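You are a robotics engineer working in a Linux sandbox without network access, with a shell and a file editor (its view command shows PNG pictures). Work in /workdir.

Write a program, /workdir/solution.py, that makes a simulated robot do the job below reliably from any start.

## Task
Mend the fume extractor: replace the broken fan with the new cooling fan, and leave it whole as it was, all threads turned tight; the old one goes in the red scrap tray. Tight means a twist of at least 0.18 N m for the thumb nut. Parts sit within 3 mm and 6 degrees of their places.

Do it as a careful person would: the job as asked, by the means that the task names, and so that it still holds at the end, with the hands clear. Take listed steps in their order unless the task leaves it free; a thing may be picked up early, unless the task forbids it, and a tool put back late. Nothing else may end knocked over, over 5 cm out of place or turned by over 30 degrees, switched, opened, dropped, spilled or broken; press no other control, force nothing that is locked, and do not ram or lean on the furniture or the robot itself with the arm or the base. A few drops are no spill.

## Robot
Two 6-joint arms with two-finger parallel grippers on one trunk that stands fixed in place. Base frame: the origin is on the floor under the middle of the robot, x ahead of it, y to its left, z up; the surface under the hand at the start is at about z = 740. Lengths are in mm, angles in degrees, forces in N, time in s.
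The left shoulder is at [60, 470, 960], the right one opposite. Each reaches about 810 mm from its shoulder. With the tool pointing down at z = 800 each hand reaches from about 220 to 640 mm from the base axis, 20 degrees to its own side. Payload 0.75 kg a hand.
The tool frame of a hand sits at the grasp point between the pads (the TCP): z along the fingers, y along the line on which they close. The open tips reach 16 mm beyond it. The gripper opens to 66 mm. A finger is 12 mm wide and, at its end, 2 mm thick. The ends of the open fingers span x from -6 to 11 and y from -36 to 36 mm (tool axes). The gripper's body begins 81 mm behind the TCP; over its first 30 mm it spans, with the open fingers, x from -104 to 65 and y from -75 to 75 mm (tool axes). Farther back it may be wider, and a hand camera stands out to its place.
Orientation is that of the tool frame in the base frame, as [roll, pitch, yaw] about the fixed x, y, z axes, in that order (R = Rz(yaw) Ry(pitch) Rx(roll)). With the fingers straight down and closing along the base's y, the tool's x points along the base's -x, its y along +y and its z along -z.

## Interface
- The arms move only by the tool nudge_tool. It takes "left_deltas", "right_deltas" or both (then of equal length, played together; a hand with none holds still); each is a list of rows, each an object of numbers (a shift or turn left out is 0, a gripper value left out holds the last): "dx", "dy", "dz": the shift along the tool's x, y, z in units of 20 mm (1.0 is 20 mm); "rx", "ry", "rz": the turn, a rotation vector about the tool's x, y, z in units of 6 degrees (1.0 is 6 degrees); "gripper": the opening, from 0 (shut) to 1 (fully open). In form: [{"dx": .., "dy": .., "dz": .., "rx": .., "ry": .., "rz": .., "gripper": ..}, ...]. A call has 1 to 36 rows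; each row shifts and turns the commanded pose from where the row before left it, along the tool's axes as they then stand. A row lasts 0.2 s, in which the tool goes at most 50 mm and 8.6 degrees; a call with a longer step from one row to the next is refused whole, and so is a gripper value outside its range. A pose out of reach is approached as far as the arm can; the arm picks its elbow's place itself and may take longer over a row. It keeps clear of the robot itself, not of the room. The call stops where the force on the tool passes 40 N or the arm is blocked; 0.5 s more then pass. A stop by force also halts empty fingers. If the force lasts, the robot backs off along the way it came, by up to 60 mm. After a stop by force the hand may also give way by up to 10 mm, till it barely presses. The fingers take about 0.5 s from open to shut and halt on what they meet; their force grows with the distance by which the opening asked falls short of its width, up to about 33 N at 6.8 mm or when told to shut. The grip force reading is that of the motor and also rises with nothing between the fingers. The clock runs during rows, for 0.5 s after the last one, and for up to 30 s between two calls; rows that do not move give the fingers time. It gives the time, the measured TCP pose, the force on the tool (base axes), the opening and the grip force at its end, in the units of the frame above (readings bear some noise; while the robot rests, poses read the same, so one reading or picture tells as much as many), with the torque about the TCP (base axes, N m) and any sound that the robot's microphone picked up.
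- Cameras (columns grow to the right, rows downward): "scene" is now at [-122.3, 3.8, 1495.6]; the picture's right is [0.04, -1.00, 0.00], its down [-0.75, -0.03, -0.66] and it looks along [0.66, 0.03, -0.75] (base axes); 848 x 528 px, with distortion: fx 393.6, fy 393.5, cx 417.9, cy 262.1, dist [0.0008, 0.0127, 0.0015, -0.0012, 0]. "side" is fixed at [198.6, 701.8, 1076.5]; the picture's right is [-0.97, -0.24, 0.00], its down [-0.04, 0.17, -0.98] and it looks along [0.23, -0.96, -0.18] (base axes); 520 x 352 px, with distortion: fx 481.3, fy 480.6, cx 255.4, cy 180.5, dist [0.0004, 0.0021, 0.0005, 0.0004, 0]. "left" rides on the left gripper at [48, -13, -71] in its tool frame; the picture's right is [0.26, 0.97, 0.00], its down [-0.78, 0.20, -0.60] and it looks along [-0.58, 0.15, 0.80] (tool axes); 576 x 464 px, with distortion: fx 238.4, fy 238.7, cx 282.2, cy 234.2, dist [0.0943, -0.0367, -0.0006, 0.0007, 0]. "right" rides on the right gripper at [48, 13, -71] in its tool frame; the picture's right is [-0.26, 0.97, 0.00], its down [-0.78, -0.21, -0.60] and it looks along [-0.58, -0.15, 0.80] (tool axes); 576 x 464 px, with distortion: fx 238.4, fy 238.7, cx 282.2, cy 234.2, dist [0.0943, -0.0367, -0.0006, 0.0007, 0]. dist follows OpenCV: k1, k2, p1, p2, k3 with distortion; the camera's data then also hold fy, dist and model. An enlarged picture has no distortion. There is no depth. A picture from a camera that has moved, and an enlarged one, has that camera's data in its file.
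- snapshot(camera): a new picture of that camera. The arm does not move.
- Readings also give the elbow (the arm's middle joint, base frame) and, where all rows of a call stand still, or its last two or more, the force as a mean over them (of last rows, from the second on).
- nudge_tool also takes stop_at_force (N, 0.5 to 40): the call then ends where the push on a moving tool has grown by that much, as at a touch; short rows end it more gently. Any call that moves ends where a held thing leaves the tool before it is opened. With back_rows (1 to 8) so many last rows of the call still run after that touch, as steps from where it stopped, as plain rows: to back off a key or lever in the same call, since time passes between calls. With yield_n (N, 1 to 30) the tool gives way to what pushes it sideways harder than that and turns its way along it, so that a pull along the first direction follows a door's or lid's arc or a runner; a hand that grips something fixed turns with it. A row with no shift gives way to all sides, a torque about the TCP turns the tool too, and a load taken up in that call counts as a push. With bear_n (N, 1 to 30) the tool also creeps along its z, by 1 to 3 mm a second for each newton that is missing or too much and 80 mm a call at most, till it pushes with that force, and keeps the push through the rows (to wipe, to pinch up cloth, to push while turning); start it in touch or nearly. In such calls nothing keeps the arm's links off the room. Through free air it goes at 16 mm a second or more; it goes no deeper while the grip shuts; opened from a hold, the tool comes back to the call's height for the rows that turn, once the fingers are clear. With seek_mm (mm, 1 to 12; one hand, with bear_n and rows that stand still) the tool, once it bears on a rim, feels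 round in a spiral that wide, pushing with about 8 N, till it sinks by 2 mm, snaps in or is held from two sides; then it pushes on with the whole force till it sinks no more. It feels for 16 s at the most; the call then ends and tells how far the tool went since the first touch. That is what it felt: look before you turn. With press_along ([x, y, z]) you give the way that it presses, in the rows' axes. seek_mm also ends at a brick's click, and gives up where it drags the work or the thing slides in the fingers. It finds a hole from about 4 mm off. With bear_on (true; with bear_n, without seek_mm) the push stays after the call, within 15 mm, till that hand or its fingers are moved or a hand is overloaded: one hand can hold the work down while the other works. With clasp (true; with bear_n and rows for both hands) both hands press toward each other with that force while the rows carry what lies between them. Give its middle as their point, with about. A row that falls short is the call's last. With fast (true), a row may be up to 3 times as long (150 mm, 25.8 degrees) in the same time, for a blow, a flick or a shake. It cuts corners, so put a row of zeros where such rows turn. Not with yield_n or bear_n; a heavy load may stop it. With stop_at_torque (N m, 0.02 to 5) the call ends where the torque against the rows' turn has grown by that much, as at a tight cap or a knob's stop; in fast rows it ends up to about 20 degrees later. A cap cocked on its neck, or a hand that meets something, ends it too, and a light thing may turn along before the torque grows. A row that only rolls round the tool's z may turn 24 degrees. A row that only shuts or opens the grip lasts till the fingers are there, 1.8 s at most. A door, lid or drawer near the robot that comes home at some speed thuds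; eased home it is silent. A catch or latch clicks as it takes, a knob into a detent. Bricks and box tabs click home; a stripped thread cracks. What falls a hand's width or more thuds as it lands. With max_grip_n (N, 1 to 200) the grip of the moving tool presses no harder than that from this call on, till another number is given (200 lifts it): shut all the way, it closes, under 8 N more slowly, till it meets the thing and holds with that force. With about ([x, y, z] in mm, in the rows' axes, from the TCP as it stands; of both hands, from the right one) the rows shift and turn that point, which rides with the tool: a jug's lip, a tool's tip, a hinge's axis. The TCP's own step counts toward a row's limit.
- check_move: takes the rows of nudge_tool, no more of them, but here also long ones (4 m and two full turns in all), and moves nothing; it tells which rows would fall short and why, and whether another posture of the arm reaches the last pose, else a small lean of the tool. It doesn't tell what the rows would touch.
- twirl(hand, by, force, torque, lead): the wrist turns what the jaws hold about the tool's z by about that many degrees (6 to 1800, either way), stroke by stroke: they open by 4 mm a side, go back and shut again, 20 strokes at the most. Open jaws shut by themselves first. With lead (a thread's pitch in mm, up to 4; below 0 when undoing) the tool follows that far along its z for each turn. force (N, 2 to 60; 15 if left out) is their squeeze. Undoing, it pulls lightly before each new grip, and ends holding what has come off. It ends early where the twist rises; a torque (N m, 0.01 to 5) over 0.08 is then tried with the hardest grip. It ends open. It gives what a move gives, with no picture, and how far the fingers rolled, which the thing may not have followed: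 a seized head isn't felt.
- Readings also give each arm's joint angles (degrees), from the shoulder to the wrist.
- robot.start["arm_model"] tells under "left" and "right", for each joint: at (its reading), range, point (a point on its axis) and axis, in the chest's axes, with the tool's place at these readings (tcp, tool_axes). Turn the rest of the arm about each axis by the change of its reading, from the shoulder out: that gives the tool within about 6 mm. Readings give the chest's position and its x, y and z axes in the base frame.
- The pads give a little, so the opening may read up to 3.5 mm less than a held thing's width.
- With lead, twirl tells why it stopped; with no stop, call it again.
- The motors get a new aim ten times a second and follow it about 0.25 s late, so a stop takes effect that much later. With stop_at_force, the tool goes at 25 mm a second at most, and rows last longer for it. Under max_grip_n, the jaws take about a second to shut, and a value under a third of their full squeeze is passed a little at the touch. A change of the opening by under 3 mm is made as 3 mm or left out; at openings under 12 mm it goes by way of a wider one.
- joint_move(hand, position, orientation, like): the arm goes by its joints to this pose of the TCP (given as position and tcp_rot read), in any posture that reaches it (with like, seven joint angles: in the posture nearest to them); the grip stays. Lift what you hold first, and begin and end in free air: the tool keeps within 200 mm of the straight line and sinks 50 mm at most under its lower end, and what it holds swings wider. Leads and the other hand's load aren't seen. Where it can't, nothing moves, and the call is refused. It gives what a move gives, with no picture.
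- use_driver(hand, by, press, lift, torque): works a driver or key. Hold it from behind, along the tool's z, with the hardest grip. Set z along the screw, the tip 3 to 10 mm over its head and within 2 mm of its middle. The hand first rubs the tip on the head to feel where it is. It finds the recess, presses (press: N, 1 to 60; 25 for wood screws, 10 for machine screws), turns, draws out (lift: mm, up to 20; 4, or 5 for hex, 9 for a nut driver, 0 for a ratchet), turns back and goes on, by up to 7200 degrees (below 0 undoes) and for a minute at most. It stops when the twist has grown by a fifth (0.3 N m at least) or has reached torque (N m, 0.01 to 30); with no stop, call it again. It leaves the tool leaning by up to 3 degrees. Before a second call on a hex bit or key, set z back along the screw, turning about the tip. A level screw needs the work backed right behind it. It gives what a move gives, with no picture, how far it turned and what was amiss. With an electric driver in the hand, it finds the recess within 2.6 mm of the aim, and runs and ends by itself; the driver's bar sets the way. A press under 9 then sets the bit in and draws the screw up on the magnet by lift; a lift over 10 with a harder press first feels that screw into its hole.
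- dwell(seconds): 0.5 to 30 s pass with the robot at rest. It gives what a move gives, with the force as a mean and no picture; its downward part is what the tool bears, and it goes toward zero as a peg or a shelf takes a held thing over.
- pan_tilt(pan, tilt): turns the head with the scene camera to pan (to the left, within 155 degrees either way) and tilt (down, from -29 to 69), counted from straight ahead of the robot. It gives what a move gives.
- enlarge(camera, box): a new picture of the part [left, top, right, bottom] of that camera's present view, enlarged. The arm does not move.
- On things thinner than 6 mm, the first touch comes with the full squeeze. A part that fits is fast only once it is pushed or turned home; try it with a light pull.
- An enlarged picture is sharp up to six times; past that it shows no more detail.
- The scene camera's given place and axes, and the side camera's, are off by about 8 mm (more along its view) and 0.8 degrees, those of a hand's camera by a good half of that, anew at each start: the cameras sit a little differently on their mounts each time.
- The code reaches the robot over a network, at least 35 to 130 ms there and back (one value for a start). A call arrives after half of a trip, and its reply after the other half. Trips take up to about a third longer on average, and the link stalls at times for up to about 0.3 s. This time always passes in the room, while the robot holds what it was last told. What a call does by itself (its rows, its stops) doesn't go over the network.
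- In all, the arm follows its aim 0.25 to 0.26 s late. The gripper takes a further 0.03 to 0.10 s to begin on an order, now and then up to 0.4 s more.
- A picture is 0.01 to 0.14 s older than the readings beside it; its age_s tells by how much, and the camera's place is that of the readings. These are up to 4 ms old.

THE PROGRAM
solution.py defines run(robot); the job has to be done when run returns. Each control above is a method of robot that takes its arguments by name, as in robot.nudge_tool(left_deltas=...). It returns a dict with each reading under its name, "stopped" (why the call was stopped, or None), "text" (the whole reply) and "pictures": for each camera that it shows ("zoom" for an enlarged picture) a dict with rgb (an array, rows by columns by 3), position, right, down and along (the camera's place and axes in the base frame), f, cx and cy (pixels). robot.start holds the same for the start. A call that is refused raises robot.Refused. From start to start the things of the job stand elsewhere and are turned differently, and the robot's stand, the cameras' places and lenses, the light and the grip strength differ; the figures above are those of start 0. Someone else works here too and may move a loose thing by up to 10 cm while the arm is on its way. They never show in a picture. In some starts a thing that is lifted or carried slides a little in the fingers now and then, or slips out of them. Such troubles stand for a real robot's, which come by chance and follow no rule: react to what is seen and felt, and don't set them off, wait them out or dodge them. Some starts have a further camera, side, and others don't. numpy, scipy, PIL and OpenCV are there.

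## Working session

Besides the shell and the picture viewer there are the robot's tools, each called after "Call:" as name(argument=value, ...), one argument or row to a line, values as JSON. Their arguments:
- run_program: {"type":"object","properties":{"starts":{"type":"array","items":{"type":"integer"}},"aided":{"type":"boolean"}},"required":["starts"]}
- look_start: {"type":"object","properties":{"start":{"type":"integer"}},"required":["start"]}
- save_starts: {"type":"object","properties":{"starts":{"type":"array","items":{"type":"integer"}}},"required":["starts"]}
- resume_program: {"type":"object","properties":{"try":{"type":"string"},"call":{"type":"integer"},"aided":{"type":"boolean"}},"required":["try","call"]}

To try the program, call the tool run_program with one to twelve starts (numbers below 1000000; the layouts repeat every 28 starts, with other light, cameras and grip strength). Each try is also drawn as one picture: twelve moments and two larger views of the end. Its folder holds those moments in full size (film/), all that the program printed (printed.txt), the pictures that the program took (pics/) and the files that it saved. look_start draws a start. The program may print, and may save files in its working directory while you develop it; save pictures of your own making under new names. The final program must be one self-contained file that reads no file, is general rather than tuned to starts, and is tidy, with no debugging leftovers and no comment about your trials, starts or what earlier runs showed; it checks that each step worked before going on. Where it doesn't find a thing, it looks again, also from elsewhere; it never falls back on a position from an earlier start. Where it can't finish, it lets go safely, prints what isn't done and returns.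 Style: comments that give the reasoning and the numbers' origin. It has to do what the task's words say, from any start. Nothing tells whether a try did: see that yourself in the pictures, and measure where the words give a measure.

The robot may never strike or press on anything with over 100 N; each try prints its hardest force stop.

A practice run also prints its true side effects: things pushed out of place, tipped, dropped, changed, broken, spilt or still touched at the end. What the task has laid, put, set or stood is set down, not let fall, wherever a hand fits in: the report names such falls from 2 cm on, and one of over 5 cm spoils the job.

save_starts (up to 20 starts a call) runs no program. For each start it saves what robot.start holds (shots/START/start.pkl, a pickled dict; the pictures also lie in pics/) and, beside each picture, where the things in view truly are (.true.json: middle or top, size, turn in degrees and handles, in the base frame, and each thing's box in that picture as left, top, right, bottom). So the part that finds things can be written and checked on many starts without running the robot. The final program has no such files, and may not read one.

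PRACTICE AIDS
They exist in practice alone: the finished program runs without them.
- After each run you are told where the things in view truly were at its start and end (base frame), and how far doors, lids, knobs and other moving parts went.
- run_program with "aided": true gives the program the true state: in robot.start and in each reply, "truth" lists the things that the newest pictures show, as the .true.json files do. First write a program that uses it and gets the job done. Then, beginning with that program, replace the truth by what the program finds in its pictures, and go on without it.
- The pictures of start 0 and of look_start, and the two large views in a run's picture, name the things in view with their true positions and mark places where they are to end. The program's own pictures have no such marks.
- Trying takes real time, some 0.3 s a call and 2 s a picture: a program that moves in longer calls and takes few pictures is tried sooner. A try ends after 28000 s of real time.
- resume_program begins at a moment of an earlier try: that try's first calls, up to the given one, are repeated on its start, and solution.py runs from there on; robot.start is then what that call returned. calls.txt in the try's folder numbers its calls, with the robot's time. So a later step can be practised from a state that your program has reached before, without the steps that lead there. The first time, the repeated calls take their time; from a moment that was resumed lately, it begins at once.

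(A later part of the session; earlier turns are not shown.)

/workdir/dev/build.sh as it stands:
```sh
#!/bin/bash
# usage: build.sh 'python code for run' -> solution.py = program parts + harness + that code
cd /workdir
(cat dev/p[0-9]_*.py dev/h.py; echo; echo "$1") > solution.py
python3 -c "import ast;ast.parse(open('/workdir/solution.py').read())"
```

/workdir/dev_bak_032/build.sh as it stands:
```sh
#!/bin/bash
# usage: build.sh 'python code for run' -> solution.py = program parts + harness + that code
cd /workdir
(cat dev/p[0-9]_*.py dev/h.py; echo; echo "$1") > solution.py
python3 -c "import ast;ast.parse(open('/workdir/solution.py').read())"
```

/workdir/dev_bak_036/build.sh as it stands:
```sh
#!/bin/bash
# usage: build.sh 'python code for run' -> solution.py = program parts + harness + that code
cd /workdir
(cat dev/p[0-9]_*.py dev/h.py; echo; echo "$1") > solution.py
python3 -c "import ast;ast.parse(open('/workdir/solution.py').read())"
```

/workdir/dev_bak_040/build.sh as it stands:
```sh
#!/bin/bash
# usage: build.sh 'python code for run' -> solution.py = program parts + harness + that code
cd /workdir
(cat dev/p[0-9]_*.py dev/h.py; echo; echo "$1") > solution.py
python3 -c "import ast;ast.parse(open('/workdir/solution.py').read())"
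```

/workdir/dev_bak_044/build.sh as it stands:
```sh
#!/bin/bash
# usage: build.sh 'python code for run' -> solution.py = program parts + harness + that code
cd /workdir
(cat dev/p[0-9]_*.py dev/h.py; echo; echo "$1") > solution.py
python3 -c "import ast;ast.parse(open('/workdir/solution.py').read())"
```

```bash
cd /workdir/dev; cat p6_*.py
```

```text
# ----------------------------------------------------------------------------------------------
# What stands where
# ----------------------------------------------------------------------------------------------

# Colours as bounds on three logarithms, each against the grey board in the same picture:
# brightness, red over green, and green over blue.
BLUES = ((-9, -9, -9), (0.3, -0.06, -0.1))
REDS = ((-9, 0.5, -0.3), (9, 9, 0.3))
ORANGES = ((-9, 0.35, 0.25), (9, 9, 9))
YELLOWS = ((-9, 0.0, 0.28), (9, 0.35, 9))
BLACKS = ((-9, -0.12, -0.1), (-0.4, 0.12, 0.1))
GOOD_FIT = 0.55  # the share of edges that match is over 0.7 for a true fit, and under 0.45 by chance


class Thing:
    """A rigid thing. It lies loose, sits on another one, or is held: `local` is its pose on its host."""

    def __init__(self, name, shape, colour, period, plain=None, tumbled=None, level=DECK_Z):
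        self.name, self.own, self.plain, self.tumbled, self.colour = name, shape, plain or shape, tumbled, colour
        self.seat = shift(z=level)  # where the cover, or a layer of it, belongs on the extractor
        self.period = period  # it looks the same when turned by so many degrees (0: by any)
        self.half, self.height = shape.tops[:, :2].max(0), shape.tops[:, 2].max()
        self.host, self.local, self.parts = None, None, []
        self.doubt = np.zeros(6)  # how far (three mm, three degrees) it may be from there
        self.missed = 0  # how many times in a row it wasn't seen there
        self.fallen = False  # since it slipped out of a hand, it may lie anyhow and on anything
        self.tip = 0  # about how it then lies: face up, on its side (90) or face down (180)

    def pose(self):
        return self.local if self.host is None else self.host.pose() @ self.local

    def put(self, host, local):
        if isinstance(self.host, Thing):
            self.host.parts.remove(self)
        if isinstance(host, Thing):
            host.parts.append(self)
        self.host, self.local = host, local

    def root(self):
        return self.host if isinstance(self.host, Thing) else self

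    def shape(self, plain=False, without=None):
        """With all that sits on it. The plain one has no repeating edges that a rough fit could mix up."""
        shape = self.fallen and self.tumbled or (self.plain if plain else self.own)
        for part in self.parts:
            if part is not without:
                shape = shape.joined(part.shape(plain), part.local)
        return shape

    def middle(self):
        return apply(self.pose(), self.height / 2 * UP)

    def top(self):
        """The height of its highest point."""
        tops = self.shape().tops
        return apply(self.pose(), np.vstack([tops, tops * [1, 1, 0]]))[:, 2].max()

    def tipped(self, angle):
        """Its pose on level ground when tipped by so much about y, with its middle over the origin."""
        middle = np.abs(turn("y", angle)[2, [0, 2]]) @ [self.half[0], self.height / 2]
        return shift(z=middle) @ turn("y", angle) @ shift(z=-self.height / 2)

    def turns(self, pose):
        """All the poses that look like this one."""
        return np.array([pose @ turn("z", a) for a in range(0, 360, self.period or 30)])


def find_board(view):
    """The board is the 640 x 300 mm patch that isn't green, with green mat around it."""
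    cell = 6.0
    x, y = np.meshgrid(np.arange(100, 1000, cell), np.arange(-700, 700, cell))
    points = np.stack([x, y, np.full(x.shape, BOARD_Z)], -1)
    green = np.clip(view.tones(points) @ [-5, 10, -5] - 1, 0, 1) * view.inside(view.project(points))
    u, v = np.meshgrid(*[np.arange(-66, 67) * cell] * 2)
    found = []
    for yaw in range(-180, 0, 3):
        out = (np.abs(apply(turn("z", -yaw), np.stack([u, v, 0 * u], -1))[..., :2]) - BOARD_HALF).max(-1)
        band, edge, inner = (out > 3) & (out < 21), (out < -3) & (out > -21), out < -3
        pattern = band / band.sum() - edge / edge.sum() - inner / inner.sum()
        scores = cv2.filter2D(green, -1, pattern, borderType=cv2.BORDER_CONSTANT)
        found.append((scores.max(), yaw, points.reshape(-1, 3)[np.argmax(scores)].tolist()))
    _, yaw, middle = max(found)
    return fit_shape(view, BOARD, upright(middle, yaw), [25, 25, 15, 1.5, 1.5, 4], (20, 10, 5, 3))


class Bench:
    """The robot's hands and cameras, and what they have shown of the things."""

    def __init__(self, robot):
        self.link = Link(robot)
        self.left, self.right = self.hands = Hand(self.link, "left"), Hand(self.link, "right")
        self.base = Thing("extractor", BASE, BLUES, 180)
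        self.stack = Thing("cover", STACK, BLUES, 180, PLAIN_STACK)
        self.layers = [Thing("grille", make_grille(), BLUES, 180, make_grille(False), level=DECK_Z + 37),
                       Thing("filter", make_filter(), BLACKS, 180, level=DECK_Z + 24),
                       Thing("shroud", make_shroud(), ORANGES, 180)]  # these count only while the cover is apart
        self.nuts = {side: Thing("thumb nut", NUT, YELLOWS, 0, tumbled=TUMBLED_NUT) for side in SIDES}
        self.new_fan = Thing("new fan", WHITE_FAN, BLACKS, 90, tumbled=TUMBLED_FAN)
        self.old_fan = Thing("broken fan", ANY_FAN, BLACKS, 90, tumbled=TUMBLED_FAN)
        self.kept_fan = Thing("sound fan", WHITE_FAN, BLACKS, 90)
        self.tray = Thing("scrap tray", TRAY, REDS, 180)
        self.things = [self.base, self.tray, self.stack, self.new_fan, self.old_fan, self.kept_fan,
                       *self.nuts.values(), *self.layers]
        self.stack.put(self.base, self.stack.seat)
        for side, nut in self.nuts.items():
            nut.put(self.base, nut_seat(side))
        self.board = None  # its pose
        self.overview = None  # the scene camera's whole picture, with its corrected pose

    def roots(self, without=()):
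        """The things whose place is known and that don't sit on another one."""
        return [t for t in self.things if t.local is not None and t.root() is t and t not in without]

    def load(self, hand):
        return next((thing for thing in self.things if thing.host is hand), None)

    def cover(self):
        """Its pieces from the top down. With all layers back on the studs it is one piece again."""
        if all(layer.host is self.base for layer in self.layers):
            for layer in self.layers:
                layer.put(None, None)
            self.stack.put(self.base, self.stack.seat)
        return self.layers if self.stack.local is None else [self.stack]

    def is_another(self, thing, pose):
        """Whether a nut or fan seen here would be one of its like whose place is known."""
        middle = apply(pose, thing.height / 2 * UP)
        return any(norm(t.middle() - middle) < 0.9 * thing.height for t in self.things
                   if t is not thing and t.period == thing.period != 180 and t.local is not None)

    def other(self, hand):
        return self.right if hand is self.left else self.left

    def inset(self, points):
        """How far inside the board's outline the points lie."""
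        return (BOARD_HALF - np.abs(apply(inv(self.board), points)[..., :2])).min(-1)

    def board_points(self, margin, cell):
        x, y = np.meshgrid(*(np.arange(-half - margin, half + margin + 1, cell) for half in BOARD_HALF))
        return apply(self.board, np.stack([x, y, 0 * x], -1))

    def masked(self, view, own_hiders, *subjects):
        """Let the view know of all that may hide the subjects."""
        view.hiders = own_hiders + [(t.shape().grown(2), inv(view.pose) @ t.pose()) for t in self.roots(subjects)]
        return view

    def lay(self, thing, pose, doubt):
        """Note where a loose thing lies. It lies flat on the board, unless it hangs over the edge."""
        flat = self.inset(pose[:3, 3]) > min(30, thing.half.min() + 5) and not thing.fallen
        thing.put(None, levelled(pose, BOARD_Z) if flat else pose)
        thing.doubt = np.array([doubt, doubt, 0, 0, 0, doubt] if flat else [doubt, doubt, 3, 6, 6, doubt], float)

    # -- the scene camera

    def level_scene(self):
        """The board is level and of known height, which corrects the scene camera's given pose."""
        for pan, tilt in ((0, 48), (-15, 55), (15, 40)):
            self.link.call("pan_tilt", pan=pan, tilt=tilt)
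            self.overview = self.link.picture("scene")
            fit = find_board(self.overview)
            if fit.share > GOOD_FIT:
                self.board = fit.pose
                fit = fit_shape(self.scene_view(self.board_points(30, 20)), BOARD, fit.pose, [25, 25, 15, 1.5, 1.5, 4], (5, 3, 2))
                self.board = levelled(fit.pose, BOARD_Z)
                self.overview.pose = self.board @ inv(fit.pose) @ self.overview.pose
                return
        raise Trouble("the parts board was not found")

    def scene_view(self, points):
        """An enlarged picture that holds these points."""
        view = self.link.picture("scene", self.overview.box(points, 4))
        view.pose = self.overview.pose
        return view

    def against_board(self, view, points):
        """Brightness, red over green and green over blue at the points, against the board's grey."""
        spots = self.board_points(-15, 15).reshape(-1, 3)
        spots = spots[view.shows(spots)]
        grey = np.median(view.tones(spots), 0) if len(spots) else np.zeros(3)
        return (view.tones(points) - grey) @ np.transpose([LIGHT, (1, -1, 0), (0, 1, -1)])

    def is_white(self, view, pose):
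        """A sound fan's hub is white, lighter than the board; the burnt-out one's is brown."""
        return np.median(self.against_board(view, apply(pose, [(5 * x, 5 * y, 18.25) for x, y in SQUARE]))[:, 0]) > -0.15

    def patches(self, view, thing):
        """The middles of up to six patches of the thing's colour on and around the board, the likeliest first."""
        cell = 4.0
        points = self.board_points(100, cell) + 0.7 * thing.shape().tops[:, 2].max() * UP
        colours = self.against_board(view, points)
        mask = np.all((colours > thing.colour[0]) & (colours < thing.colour[1]), -1)
        mask &= view.shows(points.reshape(-1, 3)).reshape(mask.shape)
        # The heat is high at a patch of the thing's size with little of that colour around it.
        steps = np.arange(-2.4, 2.4, cell / thing.half.max())
        radius = np.hypot(*np.meshgrid(steps, steps))
        disc, ring = radius < 1.2, np.abs(radius - 2) < 0.3
        heat = cv2.filter2D(mask.astype(np.float32), -1, disc / disc.sum() - 1.5 * ring / ring.sum())
        middles = []
        while len(middles) < 6 and heat.max() > 0.05:
            middles.append(points.reshape(-1, 3)[np.argmax(heat)])
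            heat[np.linalg.norm(points - middles[-1], axis=-1) < 1.5 * thing.half.max()] = 0
        return middles

    def search(self, view, thing):
        """The best fit of the thing, lying face up, at the patches of its colour."""
        plain, full, fits = thing.shape(True), thing.shape(), [Fit(None)]
        for middle in self.patches(view, thing):
            if max(fit.share for fit in fits) > 0.8:
                break
            if thing.local is not None and norm(middle - thing.middle()) > 120 + thing.half.max():  # it may be moved by 100 mm
                continue
            tries = [slide_shape(view, plain, upright((*middle[:2], BOARD_Z), yaw), 0.4 * thing.half.max() + 5)
                     for yaw in range(0, thing.period or 1, 10)]
            for guess, _ in sorted(tries, key=lambda found: -found[1])[:3]:
                guess = self.dropped(view, guess)
                fit = sight(view, plain, full, guess, 10, self.freedom(thing, guess), tries=2)
                lies = tilt_of(fit.pose) < 22 and abs(fit.pose[2, 3] - BOARD_Z + 3) < 9 and not self.is_another(thing, fit.pose)
                if lies and (thing.period != 90 or self.is_white(view, fit.pose) == (thing.own is WHITE_FAN)):
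                    fits.append(fit)
        return max(fits, key=lambda fit: fit.share)

    def dropped(self, view, pose):
        """The level pose on the board that lies on the same line of sight."""
        middle = view.on_level(view.project(pose[:3, 3]), BOARD_Z)[0]
        return upright(middle, yaw_of(pose))

    def freedom(self, thing, pose):
        """How far a fit may move a thing that lies about here."""
        flat = self.inset(pose[:3, 3]) > 35
        return [15, 15, *((2, 1, 1) if flat else (5, 8, 8)), 10 if thing.period else 0]

    def loose(self):
        return [t for t in self.things if t.host is None and not t.fallen
                and (t.local is not None or t in (self.base, self.tray, self.new_fan))]

    def survey(self, view, things):
        """Find these loose things anew; gives those that this view doesn't show."""
        own_hiders, missing = list(view.hiders), []
        for thing in things:
            fit = Fit(None) if thing.local is None else sight(
                self.masked(view, own_hiders, thing), thing.shape(True), thing.shape(), thing.local, 12,
                self.freedom(thing, thing.local))
            if fit.share > GOOD_FIT:
                self.lay(thing, fit.pose, 1.5)
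            else:
                missing.append(thing)
        for thing in list(missing):
            fit = self.search(self.masked(view, own_hiders, *missing), thing)
            if fit.share > GOOD_FIT:
                turns = thing.turns(fit.pose)
                same = 0 if thing.local is None else np.argmin([angle_of(inv(thing.local) @ T) for T in turns])
                self.lay(thing, turns[same], 1.5)
                missing.remove(thing)
        return missing

    # -- the hands' cameras

    def find_load(self, view, hand, load):
        """What is held may have slid between the pads, or swung about the line on which they close."""
        fit = Fit(None)
        for swing in (0, 12, -12, 24, -24, 36, -36):
            if fit.share < (0.65 if swing else 1):
                guess = hand.pose() @ shift(*PAD) @ turn("y", swing) @ shift(*-PAD) @ load.local
                found = sight(view, load.shape(True), load.shape(), guess, 6, [3, 3, 3, 4, 4, 4 if load.period else 0])
                fit = found if found.share > fit.share + 0.1 * bool(swing) else fit
        if fit.share < GOOD_FIT:
            raise Trouble(f"the {load.name} doesn't sit in the hand as it did")
        load.local = inv(hand.pose()) @ fit.pose

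    def look(self, hand, thing=None, without=None, within=18.0, least=GOOD_FIT):
        """Take a picture, and learn from it how the hand holds its load and how it stands to the thing."""
        view, load = hand.view(), self.load(hand)
        fingers = view.hiders
        if load is not None:
            self.find_load(view, hand, load)
        if thing is not None and thing is not load:
            expected = thing.pose()
            spread = [10, 10, 10, 6, 6, 6 if thing.period else 0] if thing.period or thing.fallen else [10, 10, 5, 1, 1, 0]
            fit = sight(self.masked(view, fingers, thing), thing.shape(True), thing.shape(False, without), expected, within + 10, spread)
            off = twist(inv(expected) @ fit.pose)
            if fit.share < least or norm(off[:3]) > within or abs(np.degrees(off[5])) > 12:
                thing.missed += 1
                raise Trouble(f"the {thing.name} is not where it was")
            thing.missed = 0
            self.lay(thing, hand.fix(view, expected, thing.doubt, fit), 0.4)
        return view

    def measure(self, view, part, spread, reach=5):
        """Fit one part of the extractor by itself, and note how it sits there."""
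        rest = part.host.shape(without=part)
        hiders = view.hiders
        view.hiders = hiders + [(rest.grown(-0.5), inv(view.pose) @ part.host.pose())]
        fit = sight(view, part.shape(True), part.shape(), part.pose(), reach, spread)
        view.hiders = hiders
        part.missed = 0 if fit.share > GOOD_FIT else part.missed + 1
        if part.missed:
            raise Trouble(f"the {part.name} is not where it should be")
        part.local = inv(part.host.pose()) @ fit.pose

    # -- what has fallen

    def fallen(self):
        """The layers come first, since they may cover other things."""
        return sorted((thing for thing in self.things if thing.fallen), key=lambda thing: thing not in self.layers)

    def drop(self, thing):
        """Note that the thing may now lie anyhow, somewhere about here. The cover's layers are apart then."""
        pose = thing.pose()
        thing.put(None, None)
        for piece in self.layers if thing is self.stack else [thing]:
            # Sunk into the board till it is seen, it only keeps other things from being laid there.
            piece.put(None, levelled(pose, BOARD_Z - piece.height - 5))
            piece.fallen, piece.tip, piece.missed = True, 0, 0

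    def unlike(self, view, thing):
        """Let the view pass over the known things of the same colour."""
        view.hiders = view.hiders + [(t.own.grown(3), inv(view.pose) @ t.pose()) for t in self.things
                                     if t.colour is thing.colour and t.local is not None and not t.fallen]
        return view

    def recognise(self, view, thing, point):
        """The pose of a fallen thing near the line of sight through this point, or None."""
        plain, full, size = thing.shape(True), thing.shape(), thing.half.max()
        # Coarser steps do for smaller things. A fan's frame is alike on both faces, and a layer can't be turned over.
        step, most = {0: (30, 180), 90: (15, 90), 180: (7.5, 45)}[thing.period]
        ways = [turn("ZYZ", [yaw, tip, spin]) @ shift(z=-thing.height / 2)
                for tip in np.arange(0, most + 1, min(2 * step, 30))
                for yaw in np.arange(0, 360 if tip % 180 else thing.period or 1, step)
                for spin in {0, thing.period / 2 if tip % 180 else 0}]
        tries = [slide_shape(view, plain, shift(*view.on_level(view.project(point), BOARD_Z + z)[0]) @ way, size + 5)
                 for z in (12, 40, 68, 96, 120) for way in ways]
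        best, pose = 0.65, None
        for guess, _ in sorted(tries, key=lambda found: -found[1])[:24]:
            fit = sight(view, plain, full, guess, 10, [15, 15, 15, 15, 15, 15 if thing.period else 0], tries=2)
            # With so much freedom a few edges always fit, so those out of sight count as missing here.
            eye = apply(inv(fit.pose), view.pose[:3, 3])
            share = fit.count / max(np.sum(~full.hides(eye, full.edges_from(eye)[:, :3], -0.35)), 50)
            height = apply(fit.pose, thing.height / 2 * UP)[2] - BOARD_Z
            if share > best and -12 < height < 150 and not self.is_another(thing, fit.pose):
                best, pose = share, fit.pose
        return None if pose is None else self.facing(view, thing, pose)

    def facing(self, view, thing, pose):
        """The pose with the right face on top; None if the view is too nearly edge on to tell."""
        slant = unit(view.pose[:3, 3] - apply(pose, thing.height / 2 * UP)) @ pose[:3, 2]
        if thing is self.new_fan:
            pose = pose if slant > 0 else pose @ turned_over(FAN_H)
            hub, corners = (np.median(view.tones(apply(pose, [(a * x, b * y, z) for x, y in SQUARE])) @ LIGHT)
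                            for a, b, z in ((4, 4, 19), (22.5, 14, FAN_H)))
            pose = pose if hub > corners + 0.4 else pose @ turned_over(FAN_H)  # from below, the hub is as dark as the frame
        return pose if abs(slant) > 0.18 else None

    def spot(self, hand, thing, place):
        """Look for a fallen thing with the hand's camera, first near this place; tells whether it was found."""
        with contextlib.suppress(Trouble):  # the extractor corrects the arm's readings, if it is in sight
            self.look(hand, self.base)
        patches = sorted(self.patches(self.unlike(hand.view(), thing), thing), key=lambda patch: norm(patch - place))
        for point in patches[:2] + [place]:
            corners = point + (thing.half.max() + 35) * np.array(list(itertools.product(SIDES, repeat=3)))
            pose = self.recognise(hand.close_view(corners), thing, point)
            if pose is not None:
                self.note_fallen(thing, pose)
                return True
        return False

    def note_fallen(self, thing, pose):
        """Of the poses that look alike, note the one that `Thing.tipped` would give."""
        thing.tip = 90 * round(np.degrees(np.arccos(np.clip(pose[2, 2], -1, 1))) / 90)
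        downhill = np.degrees(np.arctan2(-pose[2, 1], -pose[2, 0]))
        self.lay(thing, pose @ turn("z", downhill - wrap(downhill, thing.period or 1)), 3)
```

```bash
cd /workdir/dev; cat p7_*.py
```

```text
# ----------------------------------------------------------------------------------------------
# Choosing hands, grips and places
# ----------------------------------------------------------------------------------------------

TRAVEL_Z = 900.0  # the nuts' tops are at 849, and a held part hangs up to 25 mm under the TCP
NUT_GRIP = shift(z=21) @ DOWN  # on the nut's axis, the fingertips 5 mm above what it stands on
SLACK = 13.0  # nearer to its full stretch than this, the arm is hard to steer


def grip_at(lean, x=0.0, z=13.0):
    """The tool's pose on a flat-sided thing. A lean about the closing line adds 3 mm of reach a degree."""
    return shift(x, 0, z) @ DOWN @ turn("y", lean) @ shift(*-PAD)


LEANS = (0, 8, -8, 16, -16, 23, -23, 30, -30, 36, -36, 40, -40)  # at 40 the gripper's body is 12 mm above the board
# The whole extractor is held by its shroud, anywhere along it.
SLIDE_GRIPS = [turn("z", side) @ grip_at(lean, x, DECK_Z + 13)
               for lean in (0, 12, -12, 24, -24) for x in (0, -25, 25, -50, 50) for side in (0, 180)]


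def strain(tool):
    """What a lean counts against a grip, on the scale of the planner's other scores."""
    return (tilt_of(tool) / 16) ** 2


def raised(tools):
    tools = np.array(tools)
    tools[..., 2, 3] = np.maximum(tools[..., 2, 3], TRAVEL_Z)
    return tools


class Stop:
    """A place where a thing is to be taken or left: the poses that will do, and what it sits on there."""

    def __init__(self, poses, host=None, costs=0.0, room=15.0):
        self.poses, self.host, self.costs, self.room = np.array(poses), host, costs, room


class Planner:
    def __init__(self, bench):
        self.bench = bench

    def opening(self, thing):
        """The fingers' gap around a thing: 5 mm or more a side, as far as the gripper opens."""
        return {0: 38.0, 90: 62.0, 180: 66.0}[thing.period]

    def grips(self, thing, most=36):
        """From all its like sides, those that lean by so many degrees at most. On a low thing the fingers go deeper."""
        height = thing.half[0] if thing.tip == 90 else 13 if thing.height > NUT_H else 10
        return [inv(thing.tipped(thing.tip)) @ turn("z", side) @ grip_at(lean, z=height) for lean in LEANS if abs(lean) <= most
                for side in range(0, 360, 180 if thing.tip == 90 else thing.period or 30)]

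    def obstacles(self, *without):
        return np.vstack([np.zeros((0, 3))] + [apply(t.pose(), t.shape().tops) for t in self.bench.roots(without)])

    def ease(self, hand, tools):
        """0 for poses of the tool that the hand comes down on with ease, less for others, minus infinity if it can't."""
        slack = np.minimum(hand.slack(tools), hand.slack(raised(tools)))
        bend, roll = hand.posture(tools)
        able = (slack > SLACK) & (np.abs(roll) < 160) & (bend > 30) & (bend < 105)  # a straight wrist would whirl
        able &= tools[..., 2, 2] < -np.cos(np.radians(max(LEANS) + 3))
        cramped = np.maximum(300 - tools[..., 0, 3], 0) / 40  # near the trunk
        return np.where(able, -(np.maximum(40 - slack, 0) / 22) ** 2 - (roll / 220) ** 2 - cramped ** 2, -np.inf)

    def rate(self, hand, thing, grip, stop):
        """How well each pose of the stop suits this grip: by reach, and by room for fingers and gripper."""
        tools = stop.poses @ grip
        scores = self.ease(hand, tools) - stop.costs
        if stop.host is self.bench.base and thing.period:  # there, only the sides along the extractor are free
            scores[np.abs(tools[:, :3, 1] @ stop.host.pose()[:3, 1]) < 0.9] = -np.inf
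        able = np.isfinite(scores)
        if able.any():
            others = self.obstacles(thing, stop.host)
            room = make_jaws(self.opening(thing)).clearance(tools[able], others)
            if stop.host is not None:
                others = np.vstack([others, apply(stop.host.pose(), stop.host.shape().tops)])
            above = np.minimum(GRIPPER.clearance(tools[able], others), GRIPPER.clearance(grip[None], thing.shape().tops))
            crowding = np.maximum(1 - room / stop.room, 0) ** 2 + np.maximum(1 - above / 15, 0) ** 2
            scores[able] -= np.where((room > 1) & (above > 4), 4 * crowding, np.inf)
        return scores

    def choose(self, thing, grips, *stops, hands=None):
        """The best hand and grip for all these stops, with the thing's pose at each; None if there is none."""
        best, choice = -np.inf, None
        if any(len(stop.poses) == 0 for stop in stops):
            return None
        for hand in hands or self.bench.hands:
            for grip in grips:
                total, poses = -strain(stops[0].poses[0] @ grip), []
                for stop in stops:
                    if total > best:
                        scores = self.rate(hand, thing, grip, stop)
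                        total += scores.max()
                        poses.append(stop.poses[np.argmax(scores)])
                if total > best:
                    best, choice = total, (hand, grip, poses)
        return choice

    def fetch(self, thing, grips, stop):
        """The same for taking the thing from where it is now to the stop."""
        return self.choose(thing, grips, Stop([thing.pose()], thing.host), stop)

    def room(self, thing, poses):
        """How far the thing would stay from all others at these poses; 0 where it wouldn't be on the board.

        Room is short when the cover has come apart, so a layer's ends may then overhang."""
        half = np.minimum(thing.half, 35) if thing.fallen else thing.half
        corners = np.array([[sx * half[0], sy * half[1], 0, 1] for sx, sy in SQUARE])
        on_board = self.bench.inset((corners @ poses.transpose(0, 2, 1))[..., :3]).min(1) > 8
        column, room = Shape(), np.zeros(len(poses))
        column.block(*thing.half, 3 if thing.period else NUT_R, -20, 120)
        room[on_board] = column.clearance(poses[on_board], self.obstacles(thing))
        return room

    def free_spots(self, thing, near):
        """The places on the board where the whole thing has room, the nearer to a point the better."""
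        middles = self.bench.board_points(-10, 20).reshape(-1, 3)
        turned = [levelled(self.bench.board, 0)[:3, :3] @ turn("z", a)[:3, :3] for a in range(0, 360, 30)]
        poses = np.array([frame(rot, middle) for middle in middles for rot in turned])
        room = self.room(thing, poses)
        costs = np.linalg.norm(poses[:, :2, 3] - near[:2], axis=1) / 100 + 3 * np.maximum(1 - room / 45, 0) ** 2
        return Stop(poses[room > 5] @ thing.tipped(thing.tip), costs=costs[room > 5], room=35)

    def aside(self, thing):
        """Where a thing may be left for now, face up or nearer to that. One grip turns it by 80 degrees at most.

        It is twice as wide as thick, so it stays on its side if let go within 22 degrees of that, and else drops on a face.
        The board hasn't room for three layers, so they are piled on the grille, in the order in which they go back."""
        grille, *lower = self.bench.layers
        if thing in lower:
            return Stop(thing.turns(levelled(grille.pose(), grille.top())), grille)
        spots = self.free_spots(thing, thing.pose()[:3, 3])
        ends = {0: [0], 90: [20, 35, 50], 180: [100, -100, 105, -105]}[thing.tip]
        return Stop(np.vstack([spots.poses @ inv(thing.tipped(thing.tip)) @ thing.tipped(end) for end in ends]),
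                    costs=np.concatenate([spots.costs + abs(end) / 30 for end in ends]), room=spots.room)

    def relay(self, thing, grips, stop):
        """The first leg on the way to a stop that no single grip gets the thing to, by one or two free spots."""
        middle = (thing.pose()[:3, 3] + stop.poses[np.argmin(stop.costs), :3, 3]) / 2
        for _ in range(2):
            spots = self.free_spots(thing, middle)
            if len(spots.poses) == 0:
                break
            onward = np.full(len(spots.poses), -np.inf)
            for hand in self.bench.hands:
                for grip in grips:
                    score = self.rate(hand, thing, grip, stop).max() - strain(spots.poses[0] @ grip)
                    if np.isfinite(score):
                        onward = np.maximum(onward, score + self.rate(hand, thing, grip, spots))
            stop, grips = Stop(spots.poses, costs=-onward, room=25), self.grips(thing)
            choice = self.fetch(thing, grips, stop)
            if choice is not None:
                return choice
        raise Trouble(f"no hand can bring the {thing.name} to its place")

    def slide_plan(self, goal):
        """Hand, grip and the poses on the way for sliding the extractor to the goal; None if it can't be done."""
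        base = self.bench.base
        way = np.array([between(base.pose(), goal, share) for share in np.linspace(0, 1, 7)])
        room = BASE.clearance(way, self.obstacles(base) * [1, 1, 0] + (BOARD_Z + 20) * UP)
        if room.min() < min(10, room[0] - 1, room[-1] - 1):
            return None
        best, choice = -np.inf, None
        for hand in self.bench.hands:
            for grip in SLIDE_GRIPS:
                total = -strain(grip) - (grip[0, 3] / 60) ** 2
                if total + self.ease(hand, way @ grip).min() > best:
                    total += self.rate(hand, base, grip, Stop(way)).min()
                    if total > best:
                        best, choice = total, (hand, grip)
        return choice

    def working_pose(self):
        """Where the extractor should stand for the repair, as near as may be to where it does.

        A nut needs an upright tool, which only reaches 580 mm; the cover and the fans allow a lean."""
        bench, base = self.bench, self.bench.base
        now = base.pose()
        poses = np.array([now] + [upright((x, y, BOARD_Z), yaw_of(now) + a) for x in range(340, 500, 10)
                                  for y in range(-100, 121, 10) for a in range(-120, 121, 10)])

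        def easiest(seat, grips, left_cost=0.0, right_cost=0.0):
            return np.max([self.ease(hand, poses @ seat @ turn("z", side) @ grip) - strain(grip) - cost
                           for hand, cost in zip(bench.hands, (left_cost, right_cost))
                           for grip in grips for side in (0, 180)], 0)
        # The tray and the new fan crowd the right side: the cover had best go to the left one, and
        # the right hand had best change the fan. A lean the other way would put its camera on a stud.
        scores = easiest(bench.stack.seat, [grip_at(lean) for lean in (0, 8, -8, 16, -16)], right_cost=3)
        for side in SIDES:
            scores += 1.5 * easiest(nut_seat(side), [NUT_GRIP])
            scores += 0.6 * easiest(fan_seat(side), [grip_at(lean) for lean in (0, 8, 16, 23)], left_cost=5)
        corners = np.array([[90 * sx, 42 * sy, 0, 1] for sx, sy in SQUARE])
        overhang = np.maximum(-bench.inset((corners @ poses.transpose(0, 2, 1))[..., :3]).min(1), 0)
        turned = np.abs(wrap(np.degrees(np.arctan2(poses[:, 1, 0], poses[:, 0, 0])) - yaw_of(now)))
        scores[1:] -= (1.0 + np.linalg.norm(poses[:, :2, 3] - now[:2, 3], axis=1) / 100 + turned / 60 + overhang / 25)[1:]
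        scores[bench.inset(poses[:, :3, 3]) < 35] = -np.inf
        ranked = [k for k in np.argsort(-scores) if np.isfinite(scores[k])]
        room = BASE.clearance(poses[ranked], self.obstacles(base) * [1, 1, 0] + (BOARD_Z + 20) * UP)
        scores[ranked] -= np.where(room > 10, np.maximum(1 - room / 40, 0) * 2, np.inf)
        for k in np.argsort(-scores)[:300]:
            if np.isfinite(scores[k]) and (k == 0 or self.slide_plan(poses[k])):
                return poses[k]
        return None
```

```bash
cd /workdir/dev; ./build.sh "$(cat x3.txt)"; cat p5_*.py
```

```text
# ----------------------------------------------------------------------------------------------
# One arm: where it truly is, and how it gets somewhere
# ----------------------------------------------------------------------------------------------

DOWN = turn("y", 180)  # the tool pointing down, its camera on the -x side
ROW_KEYS = ("dx", "dy", "dz", "rx", "ry", "rz")
ARM, WRIST = 605.0, 199.7  # from the shoulder to the wrist when stretched, and from there to the TCP
# Degrees by which each joint stays behind its command, measured by moving to and fro at 500 mm
# of reach: SAG whichever way it moved, DRAG in the way it moved.
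SAG = np.array([0.0, -1.25, -0.37, 0.0, 0.0, 0.0])
DRAG = np.array([0.11, 0.93, 0.48, 0.17, 0.24, 0.12])
STIFFNESS = np.array([200.0, 200.0, 200.0, 40.0, 40.0, 10.0])  # N m per radian


class Trouble(Exception):
    """A step did not go as planned."""


class Link:
    """The robot with its latest readings."""

    def __init__(self, robot):
        self.robot, self.state = robot, robot.start

    def call(self, name, **arguments):
        try:
            reply = getattr(self.robot, name)(**arguments)
        except self.robot.Refused as refusal:
            raise Trouble(f"{name} was refused: {refusal}") from None
        if "left_position" in reply:
            self.state = reply
        return reply

    def picture(self, camera, box=None):
        if box is None:
            return View(self.call("snapshot", camera=camera)["pictures"][camera])
        return View(self.call("enlarge", camera=camera, box=[int(round(b)) for b in box])["pictures"]["zoom"])


class Hand:
    def __init__(self, link, name):
        self.link, self.name, self.side = link, name, 1 if name == "left" else -1
        start = link.state
        chest = frame(np.array(start["chest axes"], float).T, start["chest position"])
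        self.chain = Chain(start["arm_model"][name], chest)
        self.aim = self.chain.home.copy()  # the commanded pose, as joint angles
        self.mount = shift(48, -13 * self.side, -71) @ turn("xyz", [-36.64, 0, 90 - 14.84 * self.side])
        # The true pose is that of the readings with six joint offsets (radians) and a shift (mm).
        self.error = np.zeros(9)
        self.doubt = np.diag(np.r_[np.radians([0.6, 0.6, 0.8, 2, 2, 3]), 15, 15, 6] ** 2)
        self.fixed_at = self.angles()
        self.sag, self.drag = np.zeros(6), np.ones(6)  # how this arm differs from SAG and DRAG
        self.heading = np.zeros(6)  # which way each joint is being pulled
        self.camera = View(start["pictures"][name])

    def read(self, what):
        return self.link.state[f"{self.name}_{what}"]

    def angles(self):
        return np.array(self.read("joint angles"), float)[self.chain.used]

    def fine_angles(self):
        """The joint angles that go with the pose reading, which is the finer one in position."""
        q = self.chain.solve(self.reading(), self.angles())
        return self.angles() if q is None else q

    def gap(self):
        return float(self.read("finger_gap"))

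    def reading(self):
        return shift(*self.read("position")) @ turn("xyz", self.read("tcp_rot"))

    def pose(self):
        """Where the tool truly is."""
        q = self.angles()
        true = shift(*self.error[6:]) @ self.chain.pose(q + np.degrees(self.error[:6]))
        return true @ inv(self.chain.pose(q)) @ self.reading()

    def wrist(self, goals):
        """The way from the shoulder to the wrist, for one pose of the tool or many."""
        return goals[..., :3, 3] - WRIST * goals[..., :3, 2] - self.error[6:] - self.chain.points[1]

    def bearing(self, goals):
        wrist = self.wrist(goals)
        return np.degrees(np.arctan2(wrist[..., 1], wrist[..., 0]))

    def posture(self, goals):
        """About how far the wrist is bent down and its last joint is turned from the middle.

        Upper arm and forearm are nearly of one length, which tells the forearm's way."""
        wrist = self.wrist(goals)
        across, stretch = unit(np.cross(UP, wrist)), np.minimum(np.linalg.norm(wrist, axis=-1, keepdims=True) / ARM, 1)
        forearm = stretch * unit(wrist) + np.sqrt(1 - stretch ** 2) * np.cross(across, unit(wrist))
        hinge = np.cross(forearm, goals[..., :3, 2])
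        bend = np.arctan2(np.sum(hinge * across, -1), np.sum(forearm * goals[..., :3, 2], -1))
        roll = np.arctan2(-np.sum(hinge * goals[..., :3, 0], -1), np.sum(hinge * goals[..., :3, 1], -1))
        return np.degrees(bend), np.degrees(roll)

    def slack(self, goals):
        """By how many mm the wrist stays within the stretched arm's length."""
        return ARM - np.linalg.norm(self.wrist(goals), axis=-1)

    def drawn_in(self, goal, slack):
        """The goal, moved level toward the shoulder as far as it takes to have that slack."""
        wrist = self.wrist(goal)
        beyond = norm(wrist[:2]) - np.sqrt((ARM - slack) ** 2 - wrist[2] ** 2)
        return shift(*-max(beyond, 0) * unit(wrist[:2])) @ goal

    def solve(self, goal):
        """The joint readings at which the tool is truly at `goal`."""
        guess = [-self.side * self.bearing(goal), 15, 75, 0, 90, np.clip(self.side * self.posture(goal)[1], -170, 170)]
        q = self.chain.solve(shift(*-self.error[6:]) @ goal, guess) if self.slack(goal) > 3 else None
        if q is not None:
            q -= np.degrees(self.error[:6])
            if np.all((q > self.chain.range[:, 0] + 1) & (q < self.chain.range[:, 1] - 1)):
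                return q
        raise Trouble(f"the {self.name} hand can't reach {np.round(goal[:3, 3])}")

    def rows(self, start, end):
        """The rows from one command to the next, each with the command that it ends at."""
        rolls = np.allclose(start[:5], end[:5], atol=1e-9)
        most = 23.5 if rolls else 8.0  # a row may turn by 8.6 degrees, or roll by 24, and go 50 mm
        for count in itertools.count(max(1, int(np.ceil(np.abs(end - start).max() / most)))):
            aims = np.linspace(start, end, count + 1)
            poses = [self.chain.pose(q) for q in aims]
            steps = np.array([twist(inv(before) @ after) for before, after in zip(poses, poses[1:])])
            steps[:, 3:] = np.degrees(steps[:, 3:])
            if all(norm(step[:3]) < 45 and norm(step[3:]) < most + 0.1 for step in steps):
                rows = [dict(zip(ROW_KEYS, (step / [20, 20, 20, 6, 6, 6]).tolist())) for step in steps]
                return [({"rz": row["rz"]} if rolls else row, aim) for row, aim in zip(rows, aims[1:])]

    def play(self, path, opening=None, **options):
        """Command joint angles one after the other; a lone number in the path is a gap for the fingers.

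        opening: a gap that they take on the way. Tells whether an asked-for stop on torque came."""
        plan, aim, self.heading = [], self.aim, np.zeros(6)
        for end in path:
            plan += [({"gripper": min(end / 66, 1.0)}, aim)] if np.isscalar(end) else self.rows(aim, end)
            aim = plan[-1][1]
        if opening is not None:
            plan[0][0]["gripper"] = opening / 66
        for first in range(0, len(plan), 36):
            rows, aims = zip(*plan[first:first + 36])
            stopped = self.link.call("nudge_tool", **{f"{self.name}_deltas": list(rows)}, **options)["stopped"]
            self.aim = aims[-1]
            if stopped:
                self.rebase()
                if "torque" in stopped and "stop_at_torque" in options:
                    return True
                raise Trouble(f"the {self.name} hand was stopped: {stopped}")
        return False

    def line(self, start, end, step):
        """Joint angles along a straight line, in steps that fit a row."""
        A, B = self.chain.pose(start), self.chain.pose(end)
        poses = [self.chain.pose(q) for q in np.linspace(start, end, 5)]
        turned = sum(angle_of(inv(a) @ b) for a, b in zip(poses, poses[1:]))
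        count = max(1, int(np.ceil(max(norm(B[:3, 3] - A[:3, 3]) / step, turned / 7.0))))
        path = []
        for share in np.arange(1, count + 1) / count:
            q = start + share * (end - start)
            straight = self.chain.solve(frame(self.chain.pose(q)[:3, :3], A[:3, 3] + share * (B[:3, 3] - A[:3, 3])), q)
            path.append(q if straight is None else straight)
        return path

    def friction(self, q):
        """A joint comes to rest short of its command: by a sag, plus a drag in the way it moved."""
        _, points, _ = self.chain.joints(q)
        load = norm((points[4] - points[1])[:2]) / 500  # the shoulder's grows with the arm's lever
        return SAG * [1, load, 1, 1, 1, 1] + self.sag, DRAG * [1, load, 1, 1, 1, 1] * self.drag

    def rest(self):
        """The command that holds the arm where it is, with no joint pulling."""
        q = self.fine_angles()
        return q + self.friction(q)[0]

    def pushing(self, q, force):
        """What to add to the command so that the tool pushes with this force (N, base axes)."""
        T, points, axes = self.chain.joints(q)
        return np.degrees(np.cross(axes, T[:3, 3] - points) @ force / 1000 / STIFFNESS)

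    def rebase(self):
        """Rows only add to the last command, so set that to a known pose."""
        self.aim = self.rest()
        pose = self.chain.pose(self.aim)
        self.link.call("joint_move", hand=self.name, position=pose[:3, 3].tolist(),
                       orientation=Rotation.from_matrix(pose[:3, :3]).as_euler("xyz", degrees=True).tolist(),
                       like=[float(a) for a in self.read("joint angles")])

    def move(self, *goals, opening=None, step=30.0, force=None):
        """Go along straight lines, each joint commanded ahead by what its friction holds back.

        force: what the tool is to push with. Without one it touches nothing, so a miss tells of friction."""
        path, aims = [self.fine_angles()], []
        for goal in goals:
            first = len(path) - 1
            path += self.line(path[-1], self.solve(goal), step)
            for k in range(first + 1, len(path)):
                sag, drag = self.friction(path[k])
                heading = np.clip((path[k] - path[max(first, k - 8)]) / 0.08, -1, 1)
                aims.append(path[k] + sag + heading * drag + (0 if force is None else self.pushing(path[k], force)))
        self.play(aims + aims[-1:], opening)
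        self.heading = np.trunc(heading)
        if force is None:
            short = np.clip(path[-1] - self.fine_angles(), -DRAG, DRAG)
            self.sag += 0.2 * short
            self.drag = np.clip(self.drag + 0.1 * heading * short / DRAG, 0.5, 1.6)

    def miss(self, goal):
        return self.pose()[:3, 3] - goal[:3, 3]

    def creep(self, change):
        """Turn the joints by small angles. One that goes on as before keeps its lag, so friction doesn't matter."""
        q, way = self.fine_angles(), np.sign(change) * (np.abs(change) > 0.02)
        sag, drag = self.friction(q)
        heading = np.where(way == 0, self.heading, way)
        self.play([np.where(way == 0, self.aim, np.where(way == self.heading, self.aim, q + sag + 0.7 * way * drag) + change)] * 2)
        self.heading = heading

    def trim(self, pose, goal, sink=0.0):
        """Bring a pose that rides with the tool to the goal, sideways and in yaw, and `sink` mm down.

        The wrist does the former, since its short lever gives the finest steps, and the shoulder the latter."""
        _, points, axes = self.chain.joints(self.fine_angles())
        slopes = np.vstack([np.radians(np.cross(axes, pose[:3, 3] - self.error[6:] - points)).T, axes[:, 2]])
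        change = np.array([0, -sink / slopes[2, 1], 0, 0, 0, 0])
        miss = np.r_[pose[:3, 3] - goal[:3, 3], np.degrees(twist(pose @ inv(goal))[5])] + slopes @ change
        change[3:] = np.linalg.solve(slopes[[0, 1, 3], 3:], -miss[[0, 1, 3]])
        self.creep(change)

    def place(self, goal, step=8.0, within=0.8, height=1.5, tries=4):
        """Move, and correct till the tool is so near sideways and in height."""
        for _ in range(tries):
            miss = self.miss(goal)
            if abs(miss[2]) > height or norm(miss[:2]) > 2.5 or angle_of(inv(goal) @ self.pose()) > 2:
                self.move(goal, step=step)
            elif norm(miss[:2]) > within:
                self.trim(self.pose(), goal)

    def seek(self):
        """Press the load straight down and feel round in a small spiral till it sinks."""
        self.link.call("nudge_tool", **{f"{self.name}_deltas": [{"dz": 0.0}] * 4}, bear_n=6, seek_mm=3,
                       press_along=(-self.reading()[2, :3]).tolist())
        self.rebase()

    def rolled(self, aim, angle):
        """The command that rolls the tool about its z; a positive angle tightens a thread."""
        return aim - [0, 0, 0, 0, 0, self.side * angle]

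    def view(self, box=None):
        view = self.link.picture(self.name, box)
        view.pose = self.pose() @ self.mount
        view.hiders = [(make_jaws(self.gap()), inv(self.mount))]
        return view

    def close_view(self, points):
        """An enlarged picture that holds these points."""
        self.camera.pose = self.pose() @ self.mount
        return self.view(self.camera.box(points, 14))

    def find_fingers(self):
        """Learn how the camera sits on its mount from where it sees the open fingers."""
        view, fingers = self.view([150, 110, 430, 300]), make_fingers(self.gap())
        view.pose, view.hiders = self.mount, []
        fits = [fit_shape(view, fingers, slide_shape(view, fingers, shift(z=depth), 13)[0], [5, 5, 5, 0.4, 0.4, 0.4],
                          (4, 3, 2, 1, 0.6, 0.5), np.eye(4)) for depth in range(-9, 10, 3)]
        fit = max(fits, key=lambda fit: fit.share)
        if fit.share < 0.8:  # one finger alone gives up to two thirds
            raise Trouble(f"the {self.name} hand's camera does not show its fingers well")
        self.mount = inv(fit.pose) @ self.mount

    def fix(self, view, expected, doubt, fit):
        """A thing was expected here, within `doubt` (three mm, three degrees), and seen at fit.pose.

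        Shares the difference between the arm's error and the thing (a Kalman step); gives its new pose."""
        q = self.angles()
        moved = min(1.0, 0.15 + np.abs(q - self.fixed_at).max() / 25)
        # The joints' play and sag change with the posture; the wrist's play is about 1.3 degrees.
        self.doubt += np.diag(np.r_[np.radians([0.25, 0.25, 0.3, 0.7, 0.7, 0.5]), 1, 1, 1] ** 2) * moved ** 2
        _, points, axes = self.chain.joints(q + np.degrees(self.error[:6]))
        back = expected[:3, :3].T
        slopes = np.zeros((6, 9))
        slopes[:3, :6] = back @ np.cross(axes, expected[:3, 3] - self.error[6:] - points).T
        slopes[3:, :6] = back @ axes.T
        slopes[:3, 6:] = back
        loose = np.diag(np.r_[doubt[:3], np.radians(doubt[3:])] ** 2)
        weight = fit.information @ np.linalg.inv(np.eye(6) + loose @ fit.information)
        self.doubt = np.linalg.inv(np.linalg.inv(self.doubt) + slopes.T @ weight @ slopes)
        seen, before, step = inv(view.pose) @ fit.pose, self.error.copy(), np.zeros(9)
        for _ in range(4):
            miss = twist(inv(expected) @ self.pose() @ self.mount @ seen) - slopes @ step
            step = -self.doubt @ slopes.T @ weight @ miss
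            self.error = before + step
        self.fixed_at, view.pose = q, self.pose() @ self.mount
        return expected @ untwist(loose @ weight @ twist(inv(expected) @ view.pose @ seen))
```

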